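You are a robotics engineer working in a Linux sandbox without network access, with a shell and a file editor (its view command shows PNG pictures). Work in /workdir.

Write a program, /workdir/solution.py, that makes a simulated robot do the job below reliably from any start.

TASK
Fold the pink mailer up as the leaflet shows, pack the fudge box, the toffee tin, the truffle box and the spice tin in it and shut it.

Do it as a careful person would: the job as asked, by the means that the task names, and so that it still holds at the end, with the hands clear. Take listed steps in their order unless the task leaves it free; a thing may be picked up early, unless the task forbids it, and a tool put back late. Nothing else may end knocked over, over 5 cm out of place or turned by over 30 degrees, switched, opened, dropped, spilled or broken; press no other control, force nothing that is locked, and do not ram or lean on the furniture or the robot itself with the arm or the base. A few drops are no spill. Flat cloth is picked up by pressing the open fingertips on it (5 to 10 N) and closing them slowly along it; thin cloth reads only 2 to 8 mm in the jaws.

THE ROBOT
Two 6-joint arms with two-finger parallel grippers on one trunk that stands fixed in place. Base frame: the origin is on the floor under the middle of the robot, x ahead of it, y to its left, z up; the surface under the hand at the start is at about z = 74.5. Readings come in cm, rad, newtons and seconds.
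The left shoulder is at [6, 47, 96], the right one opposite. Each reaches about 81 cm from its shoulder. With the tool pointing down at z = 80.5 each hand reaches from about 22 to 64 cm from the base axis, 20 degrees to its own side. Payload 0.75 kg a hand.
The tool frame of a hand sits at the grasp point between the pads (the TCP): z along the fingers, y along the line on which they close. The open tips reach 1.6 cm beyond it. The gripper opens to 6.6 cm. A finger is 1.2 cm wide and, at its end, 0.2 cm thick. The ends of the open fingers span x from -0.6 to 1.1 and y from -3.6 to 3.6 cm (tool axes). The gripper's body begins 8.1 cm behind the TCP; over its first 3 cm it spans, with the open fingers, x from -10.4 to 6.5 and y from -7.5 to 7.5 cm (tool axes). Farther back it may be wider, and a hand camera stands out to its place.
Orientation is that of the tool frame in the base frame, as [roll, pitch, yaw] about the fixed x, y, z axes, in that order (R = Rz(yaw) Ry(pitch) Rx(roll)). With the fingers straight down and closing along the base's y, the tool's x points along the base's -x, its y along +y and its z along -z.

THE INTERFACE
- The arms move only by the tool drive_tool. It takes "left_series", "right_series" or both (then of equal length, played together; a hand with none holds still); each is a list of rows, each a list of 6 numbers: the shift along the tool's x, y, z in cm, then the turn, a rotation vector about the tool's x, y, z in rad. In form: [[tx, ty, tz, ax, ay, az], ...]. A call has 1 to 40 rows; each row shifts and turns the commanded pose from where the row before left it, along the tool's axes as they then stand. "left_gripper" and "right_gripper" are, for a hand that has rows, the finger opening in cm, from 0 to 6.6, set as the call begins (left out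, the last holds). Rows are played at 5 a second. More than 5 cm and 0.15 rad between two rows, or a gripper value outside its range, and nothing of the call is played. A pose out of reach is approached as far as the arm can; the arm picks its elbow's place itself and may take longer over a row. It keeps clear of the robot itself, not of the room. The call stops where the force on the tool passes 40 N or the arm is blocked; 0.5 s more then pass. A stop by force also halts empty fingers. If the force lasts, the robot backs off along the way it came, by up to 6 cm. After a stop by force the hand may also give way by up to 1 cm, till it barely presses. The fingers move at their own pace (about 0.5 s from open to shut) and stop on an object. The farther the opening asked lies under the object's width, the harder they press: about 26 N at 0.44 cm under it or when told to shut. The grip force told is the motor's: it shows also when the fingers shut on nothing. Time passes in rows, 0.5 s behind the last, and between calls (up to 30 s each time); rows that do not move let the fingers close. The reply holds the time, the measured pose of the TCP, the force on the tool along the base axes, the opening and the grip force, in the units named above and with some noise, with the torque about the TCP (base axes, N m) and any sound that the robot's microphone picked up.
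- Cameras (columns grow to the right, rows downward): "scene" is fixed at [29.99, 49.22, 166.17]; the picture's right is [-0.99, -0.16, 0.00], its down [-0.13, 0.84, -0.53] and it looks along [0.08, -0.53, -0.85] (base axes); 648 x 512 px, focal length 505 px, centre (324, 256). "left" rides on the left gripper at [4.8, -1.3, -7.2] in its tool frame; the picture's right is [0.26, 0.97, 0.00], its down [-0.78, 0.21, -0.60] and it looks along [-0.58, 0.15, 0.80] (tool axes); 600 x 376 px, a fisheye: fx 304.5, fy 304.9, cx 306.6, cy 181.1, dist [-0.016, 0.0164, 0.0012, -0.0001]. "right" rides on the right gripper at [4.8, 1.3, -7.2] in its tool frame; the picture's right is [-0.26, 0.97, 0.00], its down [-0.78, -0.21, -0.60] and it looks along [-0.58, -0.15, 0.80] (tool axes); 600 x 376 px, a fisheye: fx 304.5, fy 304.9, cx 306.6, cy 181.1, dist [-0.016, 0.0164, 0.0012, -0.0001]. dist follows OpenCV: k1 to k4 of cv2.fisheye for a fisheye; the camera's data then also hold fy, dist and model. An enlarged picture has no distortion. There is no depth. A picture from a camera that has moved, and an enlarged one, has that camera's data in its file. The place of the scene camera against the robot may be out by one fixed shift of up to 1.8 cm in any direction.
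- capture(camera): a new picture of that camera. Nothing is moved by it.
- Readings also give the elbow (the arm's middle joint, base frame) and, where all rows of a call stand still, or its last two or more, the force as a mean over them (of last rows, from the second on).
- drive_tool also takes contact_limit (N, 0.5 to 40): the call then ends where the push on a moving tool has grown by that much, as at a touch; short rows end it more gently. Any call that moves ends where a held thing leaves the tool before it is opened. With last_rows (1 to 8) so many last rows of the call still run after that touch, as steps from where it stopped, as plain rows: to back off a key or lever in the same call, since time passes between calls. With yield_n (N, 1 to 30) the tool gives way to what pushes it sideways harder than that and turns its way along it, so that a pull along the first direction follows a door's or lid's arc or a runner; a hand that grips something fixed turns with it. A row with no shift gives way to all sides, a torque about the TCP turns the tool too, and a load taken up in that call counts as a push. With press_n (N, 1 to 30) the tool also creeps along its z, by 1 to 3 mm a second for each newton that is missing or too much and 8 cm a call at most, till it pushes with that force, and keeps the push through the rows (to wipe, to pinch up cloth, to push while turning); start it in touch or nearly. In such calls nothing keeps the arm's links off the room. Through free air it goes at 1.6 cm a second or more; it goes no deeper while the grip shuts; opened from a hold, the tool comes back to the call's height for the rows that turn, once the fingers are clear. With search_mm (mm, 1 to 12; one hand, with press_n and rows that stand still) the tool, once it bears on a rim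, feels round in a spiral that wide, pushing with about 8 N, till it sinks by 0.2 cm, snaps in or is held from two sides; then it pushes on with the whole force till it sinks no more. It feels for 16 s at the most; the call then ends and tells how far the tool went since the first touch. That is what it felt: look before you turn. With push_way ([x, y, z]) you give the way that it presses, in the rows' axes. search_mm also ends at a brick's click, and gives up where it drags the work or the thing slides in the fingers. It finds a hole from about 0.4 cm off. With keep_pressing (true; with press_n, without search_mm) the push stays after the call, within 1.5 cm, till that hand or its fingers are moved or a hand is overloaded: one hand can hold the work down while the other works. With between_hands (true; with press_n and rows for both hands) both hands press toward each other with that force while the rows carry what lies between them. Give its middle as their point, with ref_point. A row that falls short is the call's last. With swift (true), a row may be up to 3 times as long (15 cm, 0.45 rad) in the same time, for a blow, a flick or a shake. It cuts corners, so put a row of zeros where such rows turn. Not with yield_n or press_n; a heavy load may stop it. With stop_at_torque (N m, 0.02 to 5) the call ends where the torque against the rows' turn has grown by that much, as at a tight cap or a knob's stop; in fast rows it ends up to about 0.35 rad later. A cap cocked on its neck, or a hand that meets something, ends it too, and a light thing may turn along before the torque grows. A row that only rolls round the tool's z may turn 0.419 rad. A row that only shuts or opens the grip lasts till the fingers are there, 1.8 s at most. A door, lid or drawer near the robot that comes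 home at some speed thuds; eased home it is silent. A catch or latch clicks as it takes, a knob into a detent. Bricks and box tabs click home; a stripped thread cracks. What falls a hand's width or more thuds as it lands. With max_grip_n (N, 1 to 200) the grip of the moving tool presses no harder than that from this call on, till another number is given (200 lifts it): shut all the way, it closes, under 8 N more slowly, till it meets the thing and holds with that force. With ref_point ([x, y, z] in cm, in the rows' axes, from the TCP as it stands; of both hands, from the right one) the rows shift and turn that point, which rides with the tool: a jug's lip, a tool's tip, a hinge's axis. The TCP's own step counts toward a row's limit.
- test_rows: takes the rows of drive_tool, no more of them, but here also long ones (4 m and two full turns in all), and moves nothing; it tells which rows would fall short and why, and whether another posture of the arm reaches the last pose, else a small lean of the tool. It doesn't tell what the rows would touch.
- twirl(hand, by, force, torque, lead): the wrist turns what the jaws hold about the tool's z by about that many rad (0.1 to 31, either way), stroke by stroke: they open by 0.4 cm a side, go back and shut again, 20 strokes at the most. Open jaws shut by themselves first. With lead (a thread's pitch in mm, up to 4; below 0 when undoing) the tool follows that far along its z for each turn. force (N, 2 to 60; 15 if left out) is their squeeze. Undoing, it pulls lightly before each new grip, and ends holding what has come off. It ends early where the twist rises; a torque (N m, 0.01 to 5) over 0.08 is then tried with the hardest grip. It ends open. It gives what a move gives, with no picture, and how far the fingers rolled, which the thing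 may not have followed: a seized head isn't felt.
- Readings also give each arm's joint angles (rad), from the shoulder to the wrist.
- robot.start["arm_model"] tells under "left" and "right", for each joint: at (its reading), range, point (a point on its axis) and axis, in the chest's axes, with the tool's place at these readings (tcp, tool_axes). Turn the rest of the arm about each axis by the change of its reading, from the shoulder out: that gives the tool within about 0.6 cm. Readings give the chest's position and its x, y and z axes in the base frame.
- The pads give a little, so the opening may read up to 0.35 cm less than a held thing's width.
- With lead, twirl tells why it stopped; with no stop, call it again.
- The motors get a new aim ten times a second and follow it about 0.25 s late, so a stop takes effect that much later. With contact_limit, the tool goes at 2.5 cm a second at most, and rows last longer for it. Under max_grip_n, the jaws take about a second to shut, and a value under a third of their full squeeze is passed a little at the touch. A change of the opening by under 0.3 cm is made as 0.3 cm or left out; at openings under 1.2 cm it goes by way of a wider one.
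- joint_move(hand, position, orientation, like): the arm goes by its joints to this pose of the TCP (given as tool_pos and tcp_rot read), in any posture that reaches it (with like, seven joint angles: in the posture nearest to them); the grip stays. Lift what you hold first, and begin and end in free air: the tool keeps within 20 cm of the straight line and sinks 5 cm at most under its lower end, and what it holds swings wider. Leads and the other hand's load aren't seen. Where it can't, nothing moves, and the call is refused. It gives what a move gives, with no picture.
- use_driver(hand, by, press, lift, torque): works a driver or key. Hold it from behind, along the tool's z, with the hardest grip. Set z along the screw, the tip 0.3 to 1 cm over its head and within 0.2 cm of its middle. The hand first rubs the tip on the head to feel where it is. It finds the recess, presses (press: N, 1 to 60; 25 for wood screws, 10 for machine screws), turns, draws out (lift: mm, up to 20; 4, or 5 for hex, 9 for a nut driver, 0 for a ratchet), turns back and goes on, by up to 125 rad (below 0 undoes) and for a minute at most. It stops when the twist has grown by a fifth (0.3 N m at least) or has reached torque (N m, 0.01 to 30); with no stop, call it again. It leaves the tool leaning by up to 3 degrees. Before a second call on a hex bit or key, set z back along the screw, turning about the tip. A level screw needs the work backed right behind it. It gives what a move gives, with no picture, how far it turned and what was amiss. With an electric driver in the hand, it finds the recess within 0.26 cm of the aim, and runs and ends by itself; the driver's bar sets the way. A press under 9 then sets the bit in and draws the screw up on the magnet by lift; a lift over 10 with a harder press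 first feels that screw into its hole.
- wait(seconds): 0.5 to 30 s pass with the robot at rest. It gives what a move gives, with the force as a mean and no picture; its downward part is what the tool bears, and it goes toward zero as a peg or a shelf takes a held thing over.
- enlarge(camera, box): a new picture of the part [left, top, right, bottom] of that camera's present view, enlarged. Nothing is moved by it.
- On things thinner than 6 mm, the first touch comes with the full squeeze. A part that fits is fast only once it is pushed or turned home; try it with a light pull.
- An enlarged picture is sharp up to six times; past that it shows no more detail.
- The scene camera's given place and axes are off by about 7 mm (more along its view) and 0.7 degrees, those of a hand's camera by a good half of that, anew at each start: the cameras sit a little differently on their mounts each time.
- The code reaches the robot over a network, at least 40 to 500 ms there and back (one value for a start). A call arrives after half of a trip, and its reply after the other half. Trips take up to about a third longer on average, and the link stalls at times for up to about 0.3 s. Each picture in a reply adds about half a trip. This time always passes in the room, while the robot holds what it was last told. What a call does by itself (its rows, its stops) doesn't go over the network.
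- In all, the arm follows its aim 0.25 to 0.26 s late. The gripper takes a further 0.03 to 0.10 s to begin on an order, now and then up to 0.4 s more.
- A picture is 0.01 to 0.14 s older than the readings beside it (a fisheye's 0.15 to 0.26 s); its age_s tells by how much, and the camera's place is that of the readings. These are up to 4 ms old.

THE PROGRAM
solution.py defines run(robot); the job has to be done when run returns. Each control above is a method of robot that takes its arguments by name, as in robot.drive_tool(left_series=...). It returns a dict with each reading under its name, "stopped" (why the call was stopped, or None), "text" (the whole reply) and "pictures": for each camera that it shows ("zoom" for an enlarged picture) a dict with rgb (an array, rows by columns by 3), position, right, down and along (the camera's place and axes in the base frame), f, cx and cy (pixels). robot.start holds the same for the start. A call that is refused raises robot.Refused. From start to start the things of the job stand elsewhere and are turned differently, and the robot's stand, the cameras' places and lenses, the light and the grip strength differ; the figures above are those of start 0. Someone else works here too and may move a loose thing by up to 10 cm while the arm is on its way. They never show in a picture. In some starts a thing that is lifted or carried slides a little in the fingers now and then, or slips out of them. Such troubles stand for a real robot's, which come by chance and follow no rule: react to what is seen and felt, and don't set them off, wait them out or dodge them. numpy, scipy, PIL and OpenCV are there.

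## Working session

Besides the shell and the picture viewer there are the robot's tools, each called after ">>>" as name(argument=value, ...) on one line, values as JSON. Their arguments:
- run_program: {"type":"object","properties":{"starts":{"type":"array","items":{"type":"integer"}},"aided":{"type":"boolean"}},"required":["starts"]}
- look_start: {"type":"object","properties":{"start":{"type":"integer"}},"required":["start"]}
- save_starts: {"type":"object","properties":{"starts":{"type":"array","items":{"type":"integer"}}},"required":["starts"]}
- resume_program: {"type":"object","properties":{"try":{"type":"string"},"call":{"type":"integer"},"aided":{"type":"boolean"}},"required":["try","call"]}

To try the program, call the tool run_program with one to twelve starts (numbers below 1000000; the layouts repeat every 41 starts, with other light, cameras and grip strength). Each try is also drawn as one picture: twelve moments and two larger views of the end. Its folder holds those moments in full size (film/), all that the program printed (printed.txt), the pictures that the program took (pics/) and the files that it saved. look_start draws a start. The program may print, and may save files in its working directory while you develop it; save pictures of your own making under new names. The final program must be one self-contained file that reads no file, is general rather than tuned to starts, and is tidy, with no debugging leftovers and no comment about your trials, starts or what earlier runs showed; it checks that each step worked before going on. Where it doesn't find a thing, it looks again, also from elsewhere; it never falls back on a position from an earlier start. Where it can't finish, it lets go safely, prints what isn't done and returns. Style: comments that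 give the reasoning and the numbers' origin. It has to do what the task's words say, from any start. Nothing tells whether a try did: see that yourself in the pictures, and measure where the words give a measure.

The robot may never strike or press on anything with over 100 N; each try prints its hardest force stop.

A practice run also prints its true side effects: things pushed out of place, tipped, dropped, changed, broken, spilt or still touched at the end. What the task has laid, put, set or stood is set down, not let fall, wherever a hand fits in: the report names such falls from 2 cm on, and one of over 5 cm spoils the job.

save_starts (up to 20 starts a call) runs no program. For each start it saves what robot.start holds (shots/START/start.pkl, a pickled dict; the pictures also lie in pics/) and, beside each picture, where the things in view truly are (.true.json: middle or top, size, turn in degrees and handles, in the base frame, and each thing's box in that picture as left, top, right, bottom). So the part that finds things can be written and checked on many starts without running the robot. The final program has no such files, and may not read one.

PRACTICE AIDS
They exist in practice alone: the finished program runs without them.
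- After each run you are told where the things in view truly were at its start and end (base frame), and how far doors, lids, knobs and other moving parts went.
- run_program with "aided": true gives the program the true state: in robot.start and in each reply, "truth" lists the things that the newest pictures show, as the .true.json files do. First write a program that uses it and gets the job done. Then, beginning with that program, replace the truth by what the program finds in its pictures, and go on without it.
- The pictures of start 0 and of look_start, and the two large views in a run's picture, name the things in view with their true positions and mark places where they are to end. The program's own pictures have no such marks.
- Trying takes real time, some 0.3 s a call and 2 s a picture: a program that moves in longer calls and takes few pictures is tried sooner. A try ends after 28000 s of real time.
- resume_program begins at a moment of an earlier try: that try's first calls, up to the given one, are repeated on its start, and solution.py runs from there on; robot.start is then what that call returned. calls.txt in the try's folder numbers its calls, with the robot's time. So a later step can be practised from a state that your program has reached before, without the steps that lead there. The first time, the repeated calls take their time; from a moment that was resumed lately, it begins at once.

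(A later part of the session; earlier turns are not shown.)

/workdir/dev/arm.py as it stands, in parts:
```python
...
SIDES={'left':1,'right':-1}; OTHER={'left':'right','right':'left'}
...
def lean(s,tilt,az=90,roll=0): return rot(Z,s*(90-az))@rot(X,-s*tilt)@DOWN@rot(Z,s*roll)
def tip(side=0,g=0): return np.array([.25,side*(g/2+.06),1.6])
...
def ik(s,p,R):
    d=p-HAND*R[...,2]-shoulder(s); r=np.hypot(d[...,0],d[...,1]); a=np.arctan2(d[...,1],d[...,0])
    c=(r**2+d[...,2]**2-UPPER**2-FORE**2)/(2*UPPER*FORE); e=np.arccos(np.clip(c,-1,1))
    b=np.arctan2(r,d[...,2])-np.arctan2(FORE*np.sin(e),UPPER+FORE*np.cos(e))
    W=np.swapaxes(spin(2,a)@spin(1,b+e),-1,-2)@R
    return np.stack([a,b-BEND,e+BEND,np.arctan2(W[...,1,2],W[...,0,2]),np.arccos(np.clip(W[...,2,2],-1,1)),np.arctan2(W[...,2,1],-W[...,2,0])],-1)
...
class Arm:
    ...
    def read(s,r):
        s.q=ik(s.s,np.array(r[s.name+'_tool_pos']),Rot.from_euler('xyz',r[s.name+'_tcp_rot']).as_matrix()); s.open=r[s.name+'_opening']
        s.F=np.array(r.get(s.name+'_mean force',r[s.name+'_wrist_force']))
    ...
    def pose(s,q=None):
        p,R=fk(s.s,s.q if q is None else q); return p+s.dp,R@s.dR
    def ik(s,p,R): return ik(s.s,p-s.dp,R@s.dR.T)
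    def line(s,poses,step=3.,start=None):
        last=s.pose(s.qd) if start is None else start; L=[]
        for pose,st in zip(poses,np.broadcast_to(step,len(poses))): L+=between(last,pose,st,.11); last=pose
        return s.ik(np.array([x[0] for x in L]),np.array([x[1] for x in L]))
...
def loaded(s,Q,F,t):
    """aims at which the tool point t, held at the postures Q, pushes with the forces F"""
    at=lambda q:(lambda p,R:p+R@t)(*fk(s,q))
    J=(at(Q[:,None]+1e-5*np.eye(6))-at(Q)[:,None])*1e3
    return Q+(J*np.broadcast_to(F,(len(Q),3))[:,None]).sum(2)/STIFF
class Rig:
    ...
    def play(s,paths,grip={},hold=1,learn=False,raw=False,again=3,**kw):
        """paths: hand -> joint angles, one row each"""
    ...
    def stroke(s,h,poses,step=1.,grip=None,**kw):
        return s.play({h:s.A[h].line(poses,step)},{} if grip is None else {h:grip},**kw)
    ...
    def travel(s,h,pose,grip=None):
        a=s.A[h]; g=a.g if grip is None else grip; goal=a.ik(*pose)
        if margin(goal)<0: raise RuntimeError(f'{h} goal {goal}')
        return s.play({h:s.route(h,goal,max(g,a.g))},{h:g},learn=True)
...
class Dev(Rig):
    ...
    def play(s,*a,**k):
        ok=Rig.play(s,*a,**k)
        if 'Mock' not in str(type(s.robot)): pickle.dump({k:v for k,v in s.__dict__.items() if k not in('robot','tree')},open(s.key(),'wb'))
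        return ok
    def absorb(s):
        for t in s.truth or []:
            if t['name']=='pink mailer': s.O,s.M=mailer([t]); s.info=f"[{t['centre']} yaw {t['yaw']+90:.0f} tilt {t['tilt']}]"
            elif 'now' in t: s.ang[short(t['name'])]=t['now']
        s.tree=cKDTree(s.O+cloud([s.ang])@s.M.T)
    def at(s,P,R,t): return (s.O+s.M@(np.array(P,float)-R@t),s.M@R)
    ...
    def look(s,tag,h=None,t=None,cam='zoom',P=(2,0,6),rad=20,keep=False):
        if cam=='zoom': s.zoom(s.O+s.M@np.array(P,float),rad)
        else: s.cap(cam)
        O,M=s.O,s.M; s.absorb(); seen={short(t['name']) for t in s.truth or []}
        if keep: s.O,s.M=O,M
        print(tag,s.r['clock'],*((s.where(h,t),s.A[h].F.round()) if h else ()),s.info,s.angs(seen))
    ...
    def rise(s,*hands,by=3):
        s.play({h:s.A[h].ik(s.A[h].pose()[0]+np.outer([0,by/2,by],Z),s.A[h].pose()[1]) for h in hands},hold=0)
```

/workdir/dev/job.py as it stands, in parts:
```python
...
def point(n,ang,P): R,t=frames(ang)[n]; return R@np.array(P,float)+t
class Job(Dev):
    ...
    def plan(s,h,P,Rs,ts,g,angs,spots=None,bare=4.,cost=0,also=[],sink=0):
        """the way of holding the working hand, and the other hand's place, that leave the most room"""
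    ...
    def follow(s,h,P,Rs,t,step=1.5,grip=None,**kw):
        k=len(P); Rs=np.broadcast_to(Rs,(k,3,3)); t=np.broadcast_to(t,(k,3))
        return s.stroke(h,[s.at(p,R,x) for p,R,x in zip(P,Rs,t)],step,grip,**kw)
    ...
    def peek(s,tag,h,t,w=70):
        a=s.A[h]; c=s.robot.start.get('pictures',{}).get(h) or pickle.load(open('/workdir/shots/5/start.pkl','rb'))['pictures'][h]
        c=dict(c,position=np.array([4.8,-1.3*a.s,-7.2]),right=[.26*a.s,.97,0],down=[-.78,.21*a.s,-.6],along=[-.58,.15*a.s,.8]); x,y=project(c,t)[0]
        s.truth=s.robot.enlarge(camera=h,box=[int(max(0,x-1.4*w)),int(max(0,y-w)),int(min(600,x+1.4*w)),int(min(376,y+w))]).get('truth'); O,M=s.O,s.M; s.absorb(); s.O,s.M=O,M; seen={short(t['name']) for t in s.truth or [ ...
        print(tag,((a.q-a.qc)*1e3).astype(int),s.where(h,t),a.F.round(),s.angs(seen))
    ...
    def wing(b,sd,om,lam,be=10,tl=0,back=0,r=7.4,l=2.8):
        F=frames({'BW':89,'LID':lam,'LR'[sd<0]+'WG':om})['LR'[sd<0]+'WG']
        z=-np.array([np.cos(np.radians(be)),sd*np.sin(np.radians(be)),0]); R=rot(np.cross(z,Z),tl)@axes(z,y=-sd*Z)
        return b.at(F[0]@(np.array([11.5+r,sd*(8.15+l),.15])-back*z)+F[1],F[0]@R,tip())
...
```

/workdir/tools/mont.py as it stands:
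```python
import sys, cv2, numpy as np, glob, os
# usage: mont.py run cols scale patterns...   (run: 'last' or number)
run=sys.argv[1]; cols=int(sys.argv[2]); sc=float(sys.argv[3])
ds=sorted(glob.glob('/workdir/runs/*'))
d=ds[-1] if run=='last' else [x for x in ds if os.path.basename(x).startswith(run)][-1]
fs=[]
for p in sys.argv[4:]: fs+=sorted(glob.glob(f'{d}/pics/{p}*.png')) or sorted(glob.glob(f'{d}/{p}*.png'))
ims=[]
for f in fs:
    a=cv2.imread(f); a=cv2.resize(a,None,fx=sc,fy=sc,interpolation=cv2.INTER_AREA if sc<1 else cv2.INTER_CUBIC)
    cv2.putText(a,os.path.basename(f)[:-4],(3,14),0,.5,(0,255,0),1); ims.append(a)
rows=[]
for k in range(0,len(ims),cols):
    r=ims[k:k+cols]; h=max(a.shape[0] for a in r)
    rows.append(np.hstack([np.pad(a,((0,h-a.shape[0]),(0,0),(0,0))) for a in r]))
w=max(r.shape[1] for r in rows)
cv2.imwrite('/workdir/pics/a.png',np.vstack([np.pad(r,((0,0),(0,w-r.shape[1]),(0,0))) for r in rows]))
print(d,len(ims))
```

>>> resume_program(try="094_start5", call=420, aided=true)

```text
start 5: the program ran to its end; ended at 727 s after 11 calls; force stops 0; side effects: none; picture: runs/099_start5/film.png
truly, at the start (base frame, cm): pink mailer middle [33.4, -2.4, 74.6], turned -93.0 degrees; fudge box middle [41.5, 40.4, 76.3], turned 143.0 degrees; pink mailer inside top [33.8, -2.4, 74.8], turned -93.0 degrees; toffee tin middle [35.6, 33.6, 76.3], turned 132.0 degrees; truffle box middle [34.4, -45.9, 76.3], turned 6.0 degrees; spice tin middle [34.0, -36.9, 76.3], turned -5.0 degrees; pink mailer left outer wall middle [34.2, 9.8, 74.6], turned to -0.0 degrees (shut 90.0, open 0.0); pink mailer left wall top middle [34.4, 13.1, 74.6], turned to 0.0 degrees (shut 90.0, open 0.0); pink mailer left inner wall middle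 [34.6, 16.2, 74.6], turned to 0.0 degrees (shut 90.0, open 0.0); pink mailer left front ear middle [25.7, 9.6, 74.6], turned to -0.0 degrees (shut 90.0, open 0.0); pink mailer left back ear middle [42.5, 8.6, 74.6], turned to 0.0 degrees (shut 90.0, open 0.0); pink mailer right inner wall middle [32.3, -21.0, 74.6], turned to 0.0 degrees (shut 90.0, open 0.0); pink mailer right wall top middle [32.5, -17.8, 74.6], turned to 0.0 degrees (shut 90.0, open 0.0); pink mailer front wall middle [24.9, -1.9, 74.6], turned to 0.0 degrees (shut 90.0, open 0.0); pink mailer back wall middle [42.0, -2.9, 74.6], turned to -0.0 degrees (shut 90.0, open 0.0); pink mailer right outer wall middle [32.7, -14.6, 74.6], turned to -0.0 degrees (shut 90.0, open 0.0)
truly, at the end (base frame, cm): pink mailer middle [39.9, -1.9, 74.6], turned -90.0 degrees; fudge box middle [40.1, 3.4, 75.8], turned -4.0 degrees; pink mailer inside top [40.3, -1.9, 74.8], turned -90.0 degrees; toffee tin middle [43.0, -2.6, 75.8], turned 30.0 degrees; truffle box middle [40.0, -7.5, 75.8], turned -179.0 degrees; spice tin middle [38.1, -2.3, 75.8], turned 78.0 degrees; pink mailer left front ear middle [36.8, 7.1, 77.4], turned to 89.5 degrees (shut 90.0, open 0.0); pink mailer left lid wing middle [40.0, 6.3, 82.7], turned to 87.7 degrees (shut 90.0, open 0.0); pink mailer left wall top middle [40.0, 7.1, 80.4], turned to 90.9 degrees (shut 90.0, open 0.0); pink mailer right lid wing middle [39.9, -10.2, 82.7], turned to 87.7 degrees (shut 90.0, open 0.0); pink mailer right wall top middle [39.9, -11.0, 80.4], turned to 91.8 degrees (shut 90.0, open 0.0); pink mailer right front ear middle [36.7, -10.9, 77.4], turned to 89.5 degrees (shut 90.0, open 0.0); pink mailer left outer wall middle [40.0, 7.4, 77.6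], turned to 89.5 degrees (shut 90.0, open 0.0); pink mailer left inner wall middle [40.0, 6.7, 77.6], turned to 88.3 degrees (shut 90.0, open 0.0); pink mailer right inner wall middle [39.9, -10.6, 77.6], turned to 87.5 degrees (shut 90.0, open 0.0); pink mailer right outer wall middle [39.9, -11.3, 77.6], turned to 89.5 degrees (shut 90.0, open 0.0)
truly, parts that move: pink mailer left outer wall turns from 90 (shut) to 0 (open) degrees: -0 at the start, -0 to 89.5 on the way, 89.5 at the end; pink mailer left wall top turns from 90 (shut) to 0 (open) degrees: 0 at the start, 0 to 92.3 on the way, 90.9 at the end; pink mailer left inner wall turns from 90 (shut) to 0 (open) degrees: 0 at the start, 0 to 88.3 on the way, 88.3 at the end; pink mailer left front ear turns from 90 (shut) to 0 (open) degrees: -0 at the start, -0 to 89.5 on the way, 89.5 at the end; pink mailer left back ear turns from 90 (shut) to 0 (open) degrees: 0 at the start, 0 to 0 on the way, 0 at the end; pink mailer right inner wall turns from 90 (shut) to 0 (open) degrees: 0 at the start, 0 to 87.5 on the way, 87.5 at the end; pink mailer right wall top turns from 90 (shut) to 0 (open) degrees: 0 at the start, 0 to 91.8 on the way, 91.8 at the end; pink mailer front wall turns from 90 (shut) to 0 (open) degrees: 0 at the start, 0 to 89.4 on the way, 89.4 at the end
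state 706.5 0.12
   NOTE 708.4 ['the right wrist leant on something, up to 4 N']
out [0.41, 0.26] [  2. -11.   0.] 708.4 [-2.22 -8.17  7.4 ] [ 1. 11. -4.] [[40.2, -1.9, 74.7] yaw -3 tilt 0] LID=66? TF=-0 LWG=88 RWG=88
   NOTE 710.2 ['the right wrist leant on something, up to 4 N']
open [1.33, 1.25] [ 2. -7. -3.] 710.2 [-2.26 -8.24  7.3 ] [  3.   9. -10.] [[40.0, -1.8, 74.6] yaw -1 tilt 0] LID=66? TF=-0? LWG=88? RWG=88
wait [1.33, 1.25] [ 2. -7. -3.] 710.2 [-2.26 -8.24  7.3 ] [  3.   9. -10.] [[40.0, -1.8, 74.6] yaw -1 tilt 0] LID=66? TF=-0? LWG=88? RWG=88
   NOTE 715.4 ["left hand out of reach, approached as far as the arm can: row 4 (row 4: the arm would meet the robot's body; short by 1.9 cm and 0.0 rad)", 'the right wrist leant on something, up to 31 N', 'stopped in row 5 (right hand): the arm was blocked; the commanded pose is now the measured one']
off [2.03, 1.97] [1. 1. 2.] 715.4 [-4.89 -8.43  9.35] [-3. -8.  6.] [[39.9, -1.9, 74.6] yaw 0 tilt 0] LID=66? TF=-0 LWG=88? RWG=88
wait [2.03, 1.97] [1. 1. 2.] 715.4 [-4.89 -8.43  9.35] [-3. -8.  6.] [[39.9, -1.9, 74.6] yaw 0 tilt 0] LID=66? TF=-0 LWG=88? RWG=88
```

```bash
cd /workdir
cat > solution.py <<'E'
import sys; sys.path.insert(0,'/workdir/dev')
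from job import *
def run(robot):
    b=Job(robot); b.show='LID LWG RWG TF'.split(); t=tip(); W=lambda *a,**x:b.wing(*a,**x,r=8.1,l=2.1,be=12); k=dict(be=-20,d=3.,v=5.8)
    h='right'; a=b.A[h]; s=a.s; L=b.A['left']; O=b.O=np.array([40.,-1.4,74.5]); b.M=rot(Z,-6)
    go=lambda f,xs,**k:b.play({h:b.A[h].ik(*map(np.array,zip(*[f(h,s,x) for x in xs]))) for h,s in SIDES.items()},**k)
    def tell(tag,keep=True):
        b.look(f'{tag} {a.open} {a.F.round()} {L.F.round()}',P=(0,0,8),rad=13,keep=keep)
    def relax():
        for x in b.A.values(): x.qd=x.q.copy()
        b.play({n:x.q[None] for n,x in b.A.items()},raw=True)
    def moved(h,s,x): b.O=O+x*np.array([3.5,4.5,0]); b.M=rot(Z,-6+12*x); return W(s,92,52,tl=10)
    go(lambda h,s,x:W(s,np.interp(x,[35,58],[96,92]),x,tl=10),np.linspace(9,52,12)[1:]); go(moved,np.linspace(0,1,8)[1:])
    go(lambda h,s,x:W(s,x[0],x[1],tl=10),[(91,57),(90,61),(90,56),(89,52)]); relax(); tell('in')
    def off(h):
        x=b.A[h]; p,Q=x.pose(); b.play({h:x.q[None]},{h:2.2},raw=True); b.stroke(h,[(p-2.5*Q[:,2],Q),(p-5*Q[:,2]+b.M@[0,4*x.s,2],Q)],1.2)
    off(h); tell('one',False); lam=52
    def flap(ta,l):
        p,Q=b.flap(s,ta,l,**k); Q2=b.flap(s,ta+np.interp(ta,[0,110],[5,20]),l,**k)[1]; return p+Q@t-Q2@t,Q2
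    b.ang['LID']=52; b.absorb()
    b.travel(h,b.flap(s,0,lam,5,**k),6.6); b.stroke(h,[b.flap(s,0,lam,**k)],1.2); b.play({h:a.qd[None]},{h:0},hold=2); relax(); tell('pinch')
    off('left'); tell('two',False)
    on=lambda l,w,r=2.8,v=-3:b.at(point('LID',{'BW':89,'LID':l},(11.5+r,v,-w)),R,t)
    ways=[(tl,az,ro) for tl in(20,30,40) for az in(90,100,110,130) for ro in(0,45,90,-45,-90)]; A=[{'LID':l} for l in(46,46,72)]
    i,_=b.plan('left',np.array([point('LID',{'BW':89,**x},(14.3,-3,-w)) for x,w in zip(A,(3,.1,.1))]),[lean(1,*w) for w in ways],t,0,A,bare=2.2); R=lean(1,*ways[i]); print(ways[i])
    p,Q=on(52,.1); b.travel('left',(p+3*Z,Q),0); b.stroke('left',[(p,Q)],.8)
    b.play({'left':loaded(1,L.ik(p,Q)[None],-6*Z,t)}); tell('held')
    for K in([(30,50),(60,50)],[(85,50),(100,50)],[(115,50)],[(114,60)],[(108,72)]):
        Q=a.line([flap(*x) for x in K],1.); l=K[-1][1]
        b.play({h:Q,'left':loaded(1,L.ik(*on(l,.1))[None],-6*Z,t)}); tell(K[-1])
    b.peek('in',h,t,300)
    b.play({h:a.q[None]},{h:2.5}); tell('open'); p,Q=a.pose(); b.stroke(h,[(p-5*Q[:,2],Q)],1.5); tell('off')
    b.rise('left'); tell('free',False)
    if b.ang['TF']<85: return
    b.play({'left':L.line([on(65,3,8,0),on(72,.1,8,0),on(90,.1,8.5,0)],.8)}); tell('down')
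    b.play({'left':loaded(1,L.q[None],-12*Z,t)}); tell('pressed'); b.rise('left',by=6); tell('end',False)
E
tools/py tools/dry.py t702.2 2>&1 | tail -4 | cut -c1-160
```

```text
  File "/workdir/dev/arm.py", line 86, in play
    if margin(np.r_[[a.qd],Q])<-.07 or (Q[:,2]<BEND+.01).any(): raise RuntimeError(f'{h} cannot reach {Q.min(0)} {Q.max(0)}')
                                                                ^^^^^^^^^^^^^^^^^^^^^^^^^^^^^^^^^^^^^^^^^^^^^^^^^^^^^^^^^^^^^
RuntimeError: right cannot reach [ 0.67  0.59  2.18  2.28  0.97 -3.12] [0.69 0.63 2.19 2.36 1.   3.1 ]
```

```bash
cd /workdir; sed -i 's/ta+np.interp(ta,\[0,110\],\[5,20\])/min(190-l,ta+np.interp(ta,[0,110],[5,20]))/' solution.py; tools/py tools/dry.py t702.2 2>&1 | tail -12 | head -5| cut -c1-160
```

```text
(30, 90, 0)
held 0 [-2. -0.  7.] [ 12. -10.   2.] 737.6 [[40.0, -1.4, 74.7] yaw -5 tilt 0] LID=10 TF=-0 LWG=16 RWG=-0
(60, 50) 0 [-2. -0.  7.] [ 12. -10.   2.] 741.0 [[40.0, -1.4, 74.7] yaw -5 tilt 0] LID=10 TF=-0 LWG=16 RWG=-0
(100, 50) 0 [-2. -0.  7.] [ 12. -10.   2.] 743.6 [[40.0, -1.4, 74.7] yaw -5 tilt 0] LID=10 TF=-0 LWG=16 RWG=-0
(115, 50) 0 [-2. -0.  7.] [ 12. -10.   2.] 745.2 [[40.0, -1.4, 74.7] yaw -5 tilt 0] LID=10 TF=-0 LWG=16 RWG=-0
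```

>>> resume_program(try="094_start5", call=418, aided=true)

```text
start 5: the program crashed; ended at 716 s after 9 calls; force stops 1, the hardest at 40 N; side effects: gift right dust is still touched; gift left dust is still touched; gift flap is still touched; picture: runs/100_start5/film.png
truly, at the start (base frame, cm): pink mailer middle [33.4, -2.4, 74.6], turned -93.0 degrees; fudge box middle [41.5, 40.4, 76.3], turned 143.0 degrees; pink mailer inside top [33.8, -2.4, 74.8], turned -93.0 degrees; toffee tin middle [35.6, 33.6, 76.3], turned 132.0 degrees; truffle box middle [34.4, -45.9, 76.3], turned 6.0 degrees; spice tin middle [34.0, -36.9, 76.3], turned -5.0 degrees; pink mailer left outer wall middle [34.2, 9.8, 74.6], turned to -0.0 degrees (shut 90.0, open 0.0); pink mailer left wall top middle [34.4, 13.1, 74.6], turned to 0.0 degrees (shut 90.0, open 0.0); pink mailer left inner wall middle [34.6, 16.2, 74.6], turned to 0.0 degrees (shut 90.0, open 0.0); pink mailer left front ear middle [25.7, 9.6, 74.6], turned to -0.0 degrees (shut 90.0, open 0.0); pink mailer left back ear middle [42.5, 8.6, 74.6], turned to 0.0 degrees (shut 90.0, open 0.0); pink mailer right inner wall middle [32.3, -21.0, 74.6], turned to 0.0 degrees (shut 90.0, open 0.0); pink mailer right wall top middle [32.5, -17.8, 74.6], turned to 0.0 degrees (shut 90.0, open 0.0); pink mailer front wall middle [24.9, -1.9, 74.6], turned to 0.0 degrees (shut 90.0, open 0.0); pink mailer back wall middle [42.0, -2.9, 74.6], turned to -0.0 degrees (shut 90.0, open 0.0); pink mailer right outer wall middle [32.7, -14.6, 74.6], turned to -0.0 degrees (shut 90.0, open 0.0)
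truly, at the end (base frame, cm): pink mailer middle [40.7, -1.9, 76.3], turned -97.0 degrees; fudge box middle [40.9, 3.7, 76.7], turned -11.0 degrees; pink mailer inside top [41.1, -2.0, 76.5], turned -97.0 degrees; toffee tin middle [43.3, -2.3, 77.7], turned 25.0 degrees; truffle box middle [40.1, -7.2, 78.1], turned 178.0 degrees; spice tin middle [38.2, -1.7, 77.2], turned 75.0 degrees; pink mailer right lid wing middle [39.0, -9.1, 85.0], turned to 87.8 degrees (shut 90.0, open 0.0); pink mailer left lid wing middle [40.9, 7.2, 83.1], turned to 87.7 degrees (shut 90.0, open 0.0); pink mailer right wall top middle [39.2, -10.1, 83.1], turned to 91.8 degrees (shut 90.0, open 0.0); pink mailer left wall top middle [41.3, 7.7, 81.0], turned to 90.0 degrees (shut 90.0, open 0.0); pink mailer right front ear middle [36.2, -10.1, 79.8], turned to 89.5 degrees (shut 90.0, open 0.0); pink mailer right outer wall middle [39.4, -10.8, 80.3], turned to 89.5 degrees (shut 90.0, open 0.0); pink mailer right inner wall middle [39.4, -10.1, 80.2], turned to 87.5 degrees (shut 90.0, open 0.0); pink mailer left inner wall middle [41.5, 7.0, 78.2], turned to 89.2 degrees (shut 90.0, open 0.0); pink mailer left outer wall middle [41.5, 7.7, 78.1], turned to 89.4 degrees (shut 90.0, open 0.0); pink mailer tuck flap middle [34.9, 0.4, 90.4], turned to -3.2 degrees (shut 90.0, open 0.0)
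truly, parts that move: pink mailer left outer wall turns from 90 (shut) to 0 (open) degrees: -0 at the start, -0 to 89.5 on the way, 89.4 at the end; pink mailer left wall top turns from 90 (shut) to 0 (open) degrees: 0 at the start, 0 to 92.4 on the way, 90 at the end; pink mailer left inner wall turns from 90 (shut) to 0 (open) degrees: 0 at the start, 0 to 89.2 on the way, 89.2 at the end; pink mailer left front ear turns from 90 (shut) to 0 (open) degrees: -0 at the start, -0 to 89.5 on the way, 89.5 at the end; pink mailer left back ear turns from 90 (shut) to 0 (open) degrees: 0 at the start, 0 to 0 on the way, 0 at the end; pink mailer right inner wall turns from 90 (shut) to 0 (open) degrees: 0 at the start, 0 to 87.5 on the way, 87.5 at the end; pink mailer right wall top turns from 90 (shut) to 0 (open) degrees: 0 at the start, 0 to 91.8 on the way, 91.8 at the end; pink mailer front wall turns from 90 (shut) to 0 (open) degrees: 0 at the start, 0 to 89.4 on the way, 89.4 at the end
state 702.2 0.11
in 0.29 [-4. -4.  3.] [ 1.  1. -0.] 711.1 [[43.6, 2.8, 75.0] yaw 9 tilt 3] LID=56 TF=-2 LWG=90? RWG=89
   NOTE 715.7 ['stopped in row 9 (right hand): the force on the tool passed its limit at 40 N (the readings are from after the stop); the commanded pose is now the measured one']
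one 2.61 [-2. -4.  2.] [-0.  2. -0.] 715.7 [[40.7, -1.9, 76.3] yaw -7 tilt 9] LID=48 TF=-3 LWG=90? RWG=88
Traceback (most recent call last):
  File "solution.py", line 21, in run
    b.travel(h,b.flap(s,0,lam,5,**k),6.6); b.stroke(h,[b.flap(s,0,lam,**k)],1.2); b.play({h:a.qd[None]},{h:0},hold=2); relax(); tell('pinch')
    ~~~~~~~~^^^^^^^^^^^^^^^^^^^^^^^^^^^^^
  File "/workdir/dev/arm.py", line 158, in travel
    return s.play({h:s.route(h,goal,max(g,a.g))},{h:g},learn=True)
                     ~~~~~~~^^^^^^^^^^^^^^^^^^^
  File "/workdir/dev/arm.py", line 154, in route
    raise RuntimeError(f'no way for {h}; ends {e}')
RuntimeError: no way for right; ends [0.54 2.04]
```

```bash
cd /workdir; ls runs/100*/pics/*.png | xargs -n1 basename | tr '\n' ' '; python3 tools/mont.py last 2 .9 $(ls runs/100*/pics/*.png | tail -2 | xargs -n1 basename | cut -c1-3)
```

```text
498_zoom.png 499_zoom.png 504_zoom.png 508_zoom.png /workdir/runs/100_start5 2
```

View /workdir/pics/a.png

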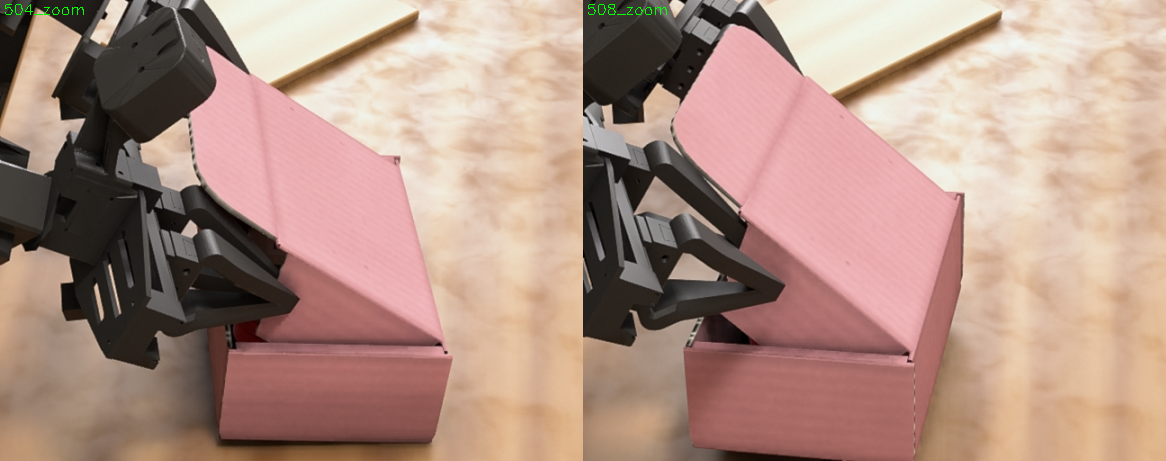

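```bash
cd /workdir; python3 tools/mont.py 099 4 .5 $(ls runs/099*/pics/*.png | tail -5 | sed -n '1,2p;4,5p' | xargs -n1 basename | cut -c1-3); for f in $(ls runs/099*/pics/*.png | tail -5); do ls ${f%.png}*; done | wc -l
```

```text
/workdir/runs/099_start5 4
10
```

View /workdir/pics/a.png

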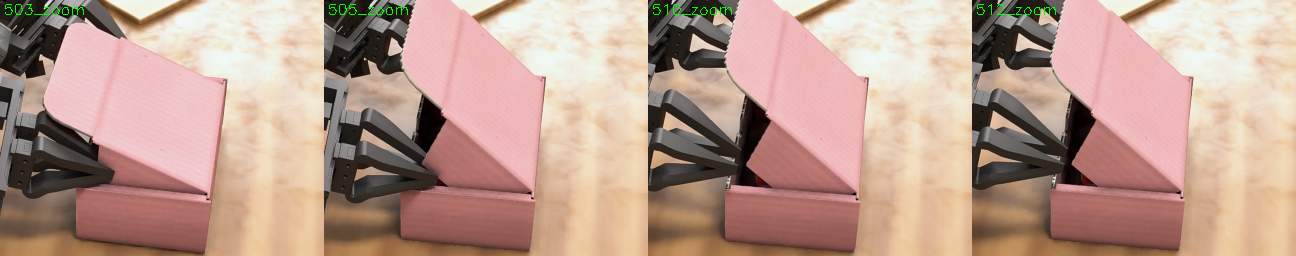

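```bash
cd /workdir
python3 - <<'E'
s=open('solution.py').read()
a=s.index("    go(lambda h,s,x:W(s,x[0],x[1],tl=10)"); e=s.index("    def flap")
s=s[:a]+"""    go(lambda h,s,x:W(s,x[0],x[1],tl=10),[(91,57),(91,62),(91,67),(91,67),(91,62),(91,57),(90,53),(89,50)]); tell('in')
    go(lambda h,s,x:W(s,89,50,tl=10),(0,0),grip={h:2 for h in SIDES}); tell('open')
    go(lambda h,s,x:W(s,89,50,tl=10,back=x),(1,2,3,5,7.5)); tell('off',False)
    for n,x in b.A.items(): p,Q=x.pose(); b.stroke(n,[(p+b.M@[0,8*x.s,1],Q)],2)
    tell('free',False); lam=b.ang['LID']
"""+s[e:]
s=s.replace("    b.ang['LID']=52; b.absorb()\n","").replace("    off('left'); tell('two',False)\n","").replace("relax(); tell('pinch')","tell('pinch')")
open('solution.py','w').write(s)
E
tools/py tools/dry.py t702.2 2>&1 | tail -14 | head -7| cut -c1-160
```

```text
pinch 0 [-2. -0.  7.] [ 12. -10.   2.] 729.2 [[40.0, -1.4, 74.7] yaw -5 tilt 0] LID=10 TF=-0 LWG=16 RWG=-0
  plan 20 [ 1.38 11.57  2.78]
(30, 90, 0)
held 0 [-2. -0.  7.] [ 12. -10.   2.] 735.8 [[40.0, -1.4, 74.7] yaw -5 tilt 0] LID=10 TF=-0 LWG=16 RWG=-0
(60, 50) 0 [-2. -0.  7.] [ 12. -10.   2.] 740.6 [[40.0, -1.4, 74.7] yaw -5 tilt 0] LID=10 TF=-0 LWG=16 RWG=-0
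(100, 50) 0 [-2. -0.  7.] [ 12. -10.   2.] 743.2 [[40.0, -1.4, 74.7] yaw -5 tilt 0] LID=10 TF=-0 LWG=16 RWG=-0
(115, 50) 0 [-2. -0.  7.] [ 12. -10.   2.] 744.8 [[40.0, -1.4, 74.7] yaw -5 tilt 0] LID=10 TF=-0 LWG=16 RWG=-0
```

>>> resume_program(try="094_start5", call=418, aided=true)

```text
start 5: the program ran to its end; ended at 759 s after 37 calls; force stops 0; side effects: none; picture: runs/101_start5/film.png
truly, at the start (base frame, cm): pink mailer middle [33.4, -2.4, 74.6], turned -93.0 degrees; fudge box middle [41.5, 40.4, 76.3], turned 143.0 degrees; pink mailer inside top [33.8, -2.4, 74.8], turned -93.0 degrees; toffee tin middle [35.6, 33.6, 76.3], turned 132.0 degrees; truffle box middle [34.4, -45.9, 76.3], turned 6.0 degrees; spice tin middle [34.0, -36.9, 76.3], turned -5.0 degrees; pink mailer left outer wall middle [34.2, 9.8, 74.6], turned to -0.0 degrees (shut 90.0, open 0.0); pink mailer left wall top middle [34.4, 13.1, 74.6], turned to 0.0 degrees (shut 90.0, open 0.0); pink mailer left inner wall middle [34.6, 16.2, 74.6], turned to 0.0 degrees (shut 90.0, open 0.0); pink mailer left front ear middle [25.7, 9.6, 74.6], turned to -0.0 degrees (shut 90.0, open 0.0); pink mailer left back ear middle [42.5, 8.6, 74.6], turned to 0.0 degrees (shut 90.0, open 0.0); pink mailer right inner wall middle [32.3, -21.0, 74.6], turned to 0.0 degrees (shut 90.0, open 0.0); pink mailer right wall top middle [32.5, -17.8, 74.6], turned to 0.0 degrees (shut 90.0, open 0.0); pink mailer front wall middle [24.9, -1.9, 74.6], turned to 0.0 degrees (shut 90.0, open 0.0); pink mailer back wall middle [42.0, -2.9, 74.6], turned to -0.0 degrees (shut 90.0, open 0.0); pink mailer right outer wall middle [32.7, -14.6, 74.6], turned to -0.0 degrees (shut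 90.0, open 0.0)
truly, at the end (base frame, cm): pink mailer middle [36.2, 2.8, 74.6], turned -111.0 degrees; fudge box middle [38.3, 7.8, 75.8], turned -26.0 degrees; pink mailer inside top [36.6, 2.7, 74.8], turned -111.0 degrees; toffee tin middle [38.8, 1.1, 75.8], turned 11.0 degrees; truffle box middle [34.6, -2.7, 75.8], turned 165.0 degrees; spice tin middle [34.2, 2.8, 75.8], turned 58.0 degrees; pink mailer back wall middle [41.5, 0.9, 77.6], turned to 91.2 degrees (shut 90.0, open 0.0); pink mailer lid middle [38.7, 1.9, 85.1], turned to 30.5 degrees (shut 90.0, open 0.0); pink mailer right lid wing middle [34.0, -5.4, 84.1], turned to 82.3 degrees (shut 90.0, open 0.0); pink mailer right back ear middle [36.0, -6.7, 77.4], turned to 89.5 degrees (shut 90.0, open 0.0); pink mailer right wall top middle [33.1, -5.6, 80.4], turned to 91.8 degrees (shut 90.0, open 0.0); pink mailer right outer wall middle [33.0, -5.9, 77.6], turned to 89.5 degrees (shut 90.0, open 0.0); pink mailer right inner wall middle [33.2, -5.2, 77.6], turned to 87.5 degrees (shut 90.0, open 0.0); pink mailer left lid wing middle [40.0, 10.5, 84.1], turned to 82.3 degrees (shut 90.0, open 0.0); pink mailer left wall top middle [39.4, 11.3, 80.5], turned to 90.2 degrees (shut 90.0, open 0.0); pink mailer left inner wall middle [39.3, 10.9, 77.6], turned to 89.0 degrees (shut 90.0, open 0.0)
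truly, parts that move: pink mailer left outer wall turns from 90 (shut) to 0 (open) degrees: -0 at the start, -0 to 89.5 on the way, 89.5 at the end; pink mailer left wall top turns from 90 (shut) to 0 (open) degrees: 0 at the start, 0 to 92.3 on the way, 90.2 at the end; pink mailer left inner wall turns from 90 (shut) to 0 (open) degrees: 0 at the start, 0 to 89.1 on the way, 89 at the end; pink mailer left front ear turns from 90 (shut) to 0 (open) degrees: -0 at the start, -0 to 89.5 on the way, 89.5 at the end; pink mailer left back ear turns from 90 (shut) to 0 (open) degrees: 0 at the start, 0 to 89.5 on the way, 89.5 at the end; pink mailer right inner wall turns from 90 (shut) to 0 (open) degrees: 0 at the start, 0 to 87.5 on the way, 87.5 at the end; pink mailer right wall top turns from 90 (shut) to 0 (open) degrees: 0 at the start, 0 to 91.8 on the way, 91.8 at the end; pink mailer front wall turns from 90 (shut) to 0 (open) degrees: 0 at the start, 0 to 89.4 on the way, 89.4 at the end
state 702.2 0.11
in 0.29 [-4.  0. -3.] [0. 1. 0.] 710.8 [[43.4, 2.8, 75.1] yaw 9 tilt 4] LID=9? TF=-0? LWG=88 RWG=89
open 2.0 [-1. -0. -8.] [ 1. -3. -5.] 712.7 [[43.6, 3.0, 74.6] yaw 10 tilt 0] LID=9? TF=-0? LWG=83 RWG=82
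off 2.0 [ 5. 10. -7.] [  4. -10.  -8.] 714.9 [[43.6, 3.0, 74.6] yaw 10 tilt 0] LID=9? TF=-1 LWG=82 RWG=82
free 2.0 [ 2. 11. -7.] [  2. -10.  -7.] 718.8 [[43.6, 3.0, 74.6] yaw 10 tilt 0] LID=9? TF=-1? LWG=82 RWG=82
pinch 0.0 [-5. -3. -4.] [ 1. -5. -5.] 731.6 [[43.6, 3.0, 74.6] yaw 10 tilt 0] LID=30 TF=-1 LWG=82 RWG=82
  plan 25 [ 1.61 11.57  3.81]
(30, 100, 0)
held 0.0 [ 2.  0. -5.] [-3.  3.  3.] 740.5 [[41.5, 2.7, 74.6] yaw 4 tilt 0] LID=31 TF=-1 LWG=82 RWG=82
(60, 50) 0.0 [16.  8. -8.] [-12.  11.   2.] 745.6 [[38.4, 2.3, 74.6] yaw -12 tilt 0] LID=31 TF=-1 LWG=82 RWG=82
(100, 50) 0.0 [13.  8. -8.] [-10.   9.   2.] 748.4 [[38.3, 2.3, 74.6] yaw -12 tilt 0] LID=31 TF=-1 LWG=82 RWG=82
(115, 50) 0.0 [13.  7. -9.] [-9.  8.  2.] 750.2 [[38.3, 2.3, 74.6] yaw -12 tilt 0] LID=31 TF=-1? LWG=82 RWG=82
(114, 60) 0.0 [4. 1. 4.] [ 15. -12.  -2.] 751.8 [[38.3, 2.3, 74.6] yaw -12 tilt 0] LID=31 TF=-1? LWG=82 RWG=82
(108, 72) 0.0 [5. 2. 5.] [ 14. -11.  -3.] 753.6 [[37.3, 2.6, 74.6] yaw -16 tilt 0] LID=31 TF=-1? LWG=82 RWG=82
in [ -3  -9 -15   2   3   6] [-4.38 -5.91  6.89] [5. 2. 5.] LID=31 TF=-1? LWG=82 RWG=82
open 2.49 [-6. -3. -1.] [ 13. -10.  -3.] 755.3 [[36.2, 2.8, 74.6] yaw -21 tilt 0] LID=30 TF=-1? LWG=82 RWG=82
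off 2.49 [ 10.   6. -10.] [10. -8. -2.] 757.4 [[36.2, 2.8, 74.6] yaw -21 tilt 0] LID=30 TF=-1? LWG=82 RWG=82
free 2.49 [ 9.  5. -8.] [-2.  2. -7.] 759.0 [[36.2, 2.8, 74.6] yaw -21 tilt 0] LID=30 TF=-1? LWG=82 RWG=82
```

```bash
cd /workdir
cat > solution.py <<'E'
import sys; sys.path.insert(0,'/workdir/dev')
from job import *
def run(robot):
    b=Job(robot); b.show='LID LWG RWG TF'.split(); h='right'; a=b.A[h]; s=a.s; t=tip(); L=b.A['left']; U=b.M[:,0]
    def tell(tag,keep=True): b.look(f'{tag} {a.open} {a.F.round()} {L.F.round()}',P=(0,0,9),rad=13,keep=keep)
    b.travel('right',(np.array([33,-27,100.]),DOWN))
    RL=lean(1,35,100,90); P=np.array([6.6,0,4.]); b.travel('left',b.at(P+[1.5,0,0]-3*RL[:,2],RL,t),0); b.follow('left',[P+[1.5,0,0],P],RL,t,.8); ql=L.ik(*b.at(P,RL,t))
    # lid, flap, distance from the hinge, lean, opening, load
    K=np.array([(32,-25,4.7,5,6.6,0),(32,0,4.7,5,6.6,0),(32,30,4.6,8,6.6,1),(33,60,4.5,12,6.6,2),(33,80,4.3,15,6.6,4),(34,100,4.1,20,6.6,5),(35,116,4,25,6.6,6),(35,116,4,25,4.,6),
       (45,116,4,25,4.1,6),(55,116,4,25,4.3,6),(65,114,3.7,22,4.6,5),(75,104,2,10,4.8,2),(86,85,.2,-3,5,0)])
    def pose(k):
        R=lean(s,k[3],0,0); f=-np.sign(R[0,1]); return b.at(point('TF',{'BW':89,'LID':k[0],'TF':k[1]},(22.42+k[2],0,-.1)),R,tip(f,k[4])),tip(f,k[4])
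    b.travel(h,pose(K[0])[0],6.6); last=pose(K[0])[0]
    for i,k in enumerate(K[1:],1):
        p,tt=pose(k); q=a.line([p],1.,last); last=p; ph=np.radians(k[0]+k[1]); F=np.linspace(K[i-1,5],k[5],len(q)+1)[1:]; n=b.M@[-np.cos(ph),0,-np.sin(ph)]
        assert b.play({h:loaded(s,q,np.outer(F,n),tt),'left':loaded(1,np.tile(ql,(len(q),1)),np.outer(-F*max(0,-np.cos(ph)),U),t)},{h:k[4]})
        if i>1: tell(k[:2])
    b.rise(h,by=6); tell('free',False)
E
tools/py tools/dry.py t713.3 2>&1 | tail -3 | cut -c1-160
```

```text
[86. 85.] 5.0 [ 1. -1. -8.] [  6. -11.  -4.] 744.1 [[38.2, -1.5, 74.6] yaw -2 tilt 0] LID=30 TF=-0 LWG=82 RWG=82
free 5.0 [ 1. -1. -8.] [  6. -11.  -4.] 745.5 [[38.2, -1.5, 74.6] yaw -2 tilt 0] LID=30 TF=-0 LWG=82 RWG=82
dry ok 745.5
```

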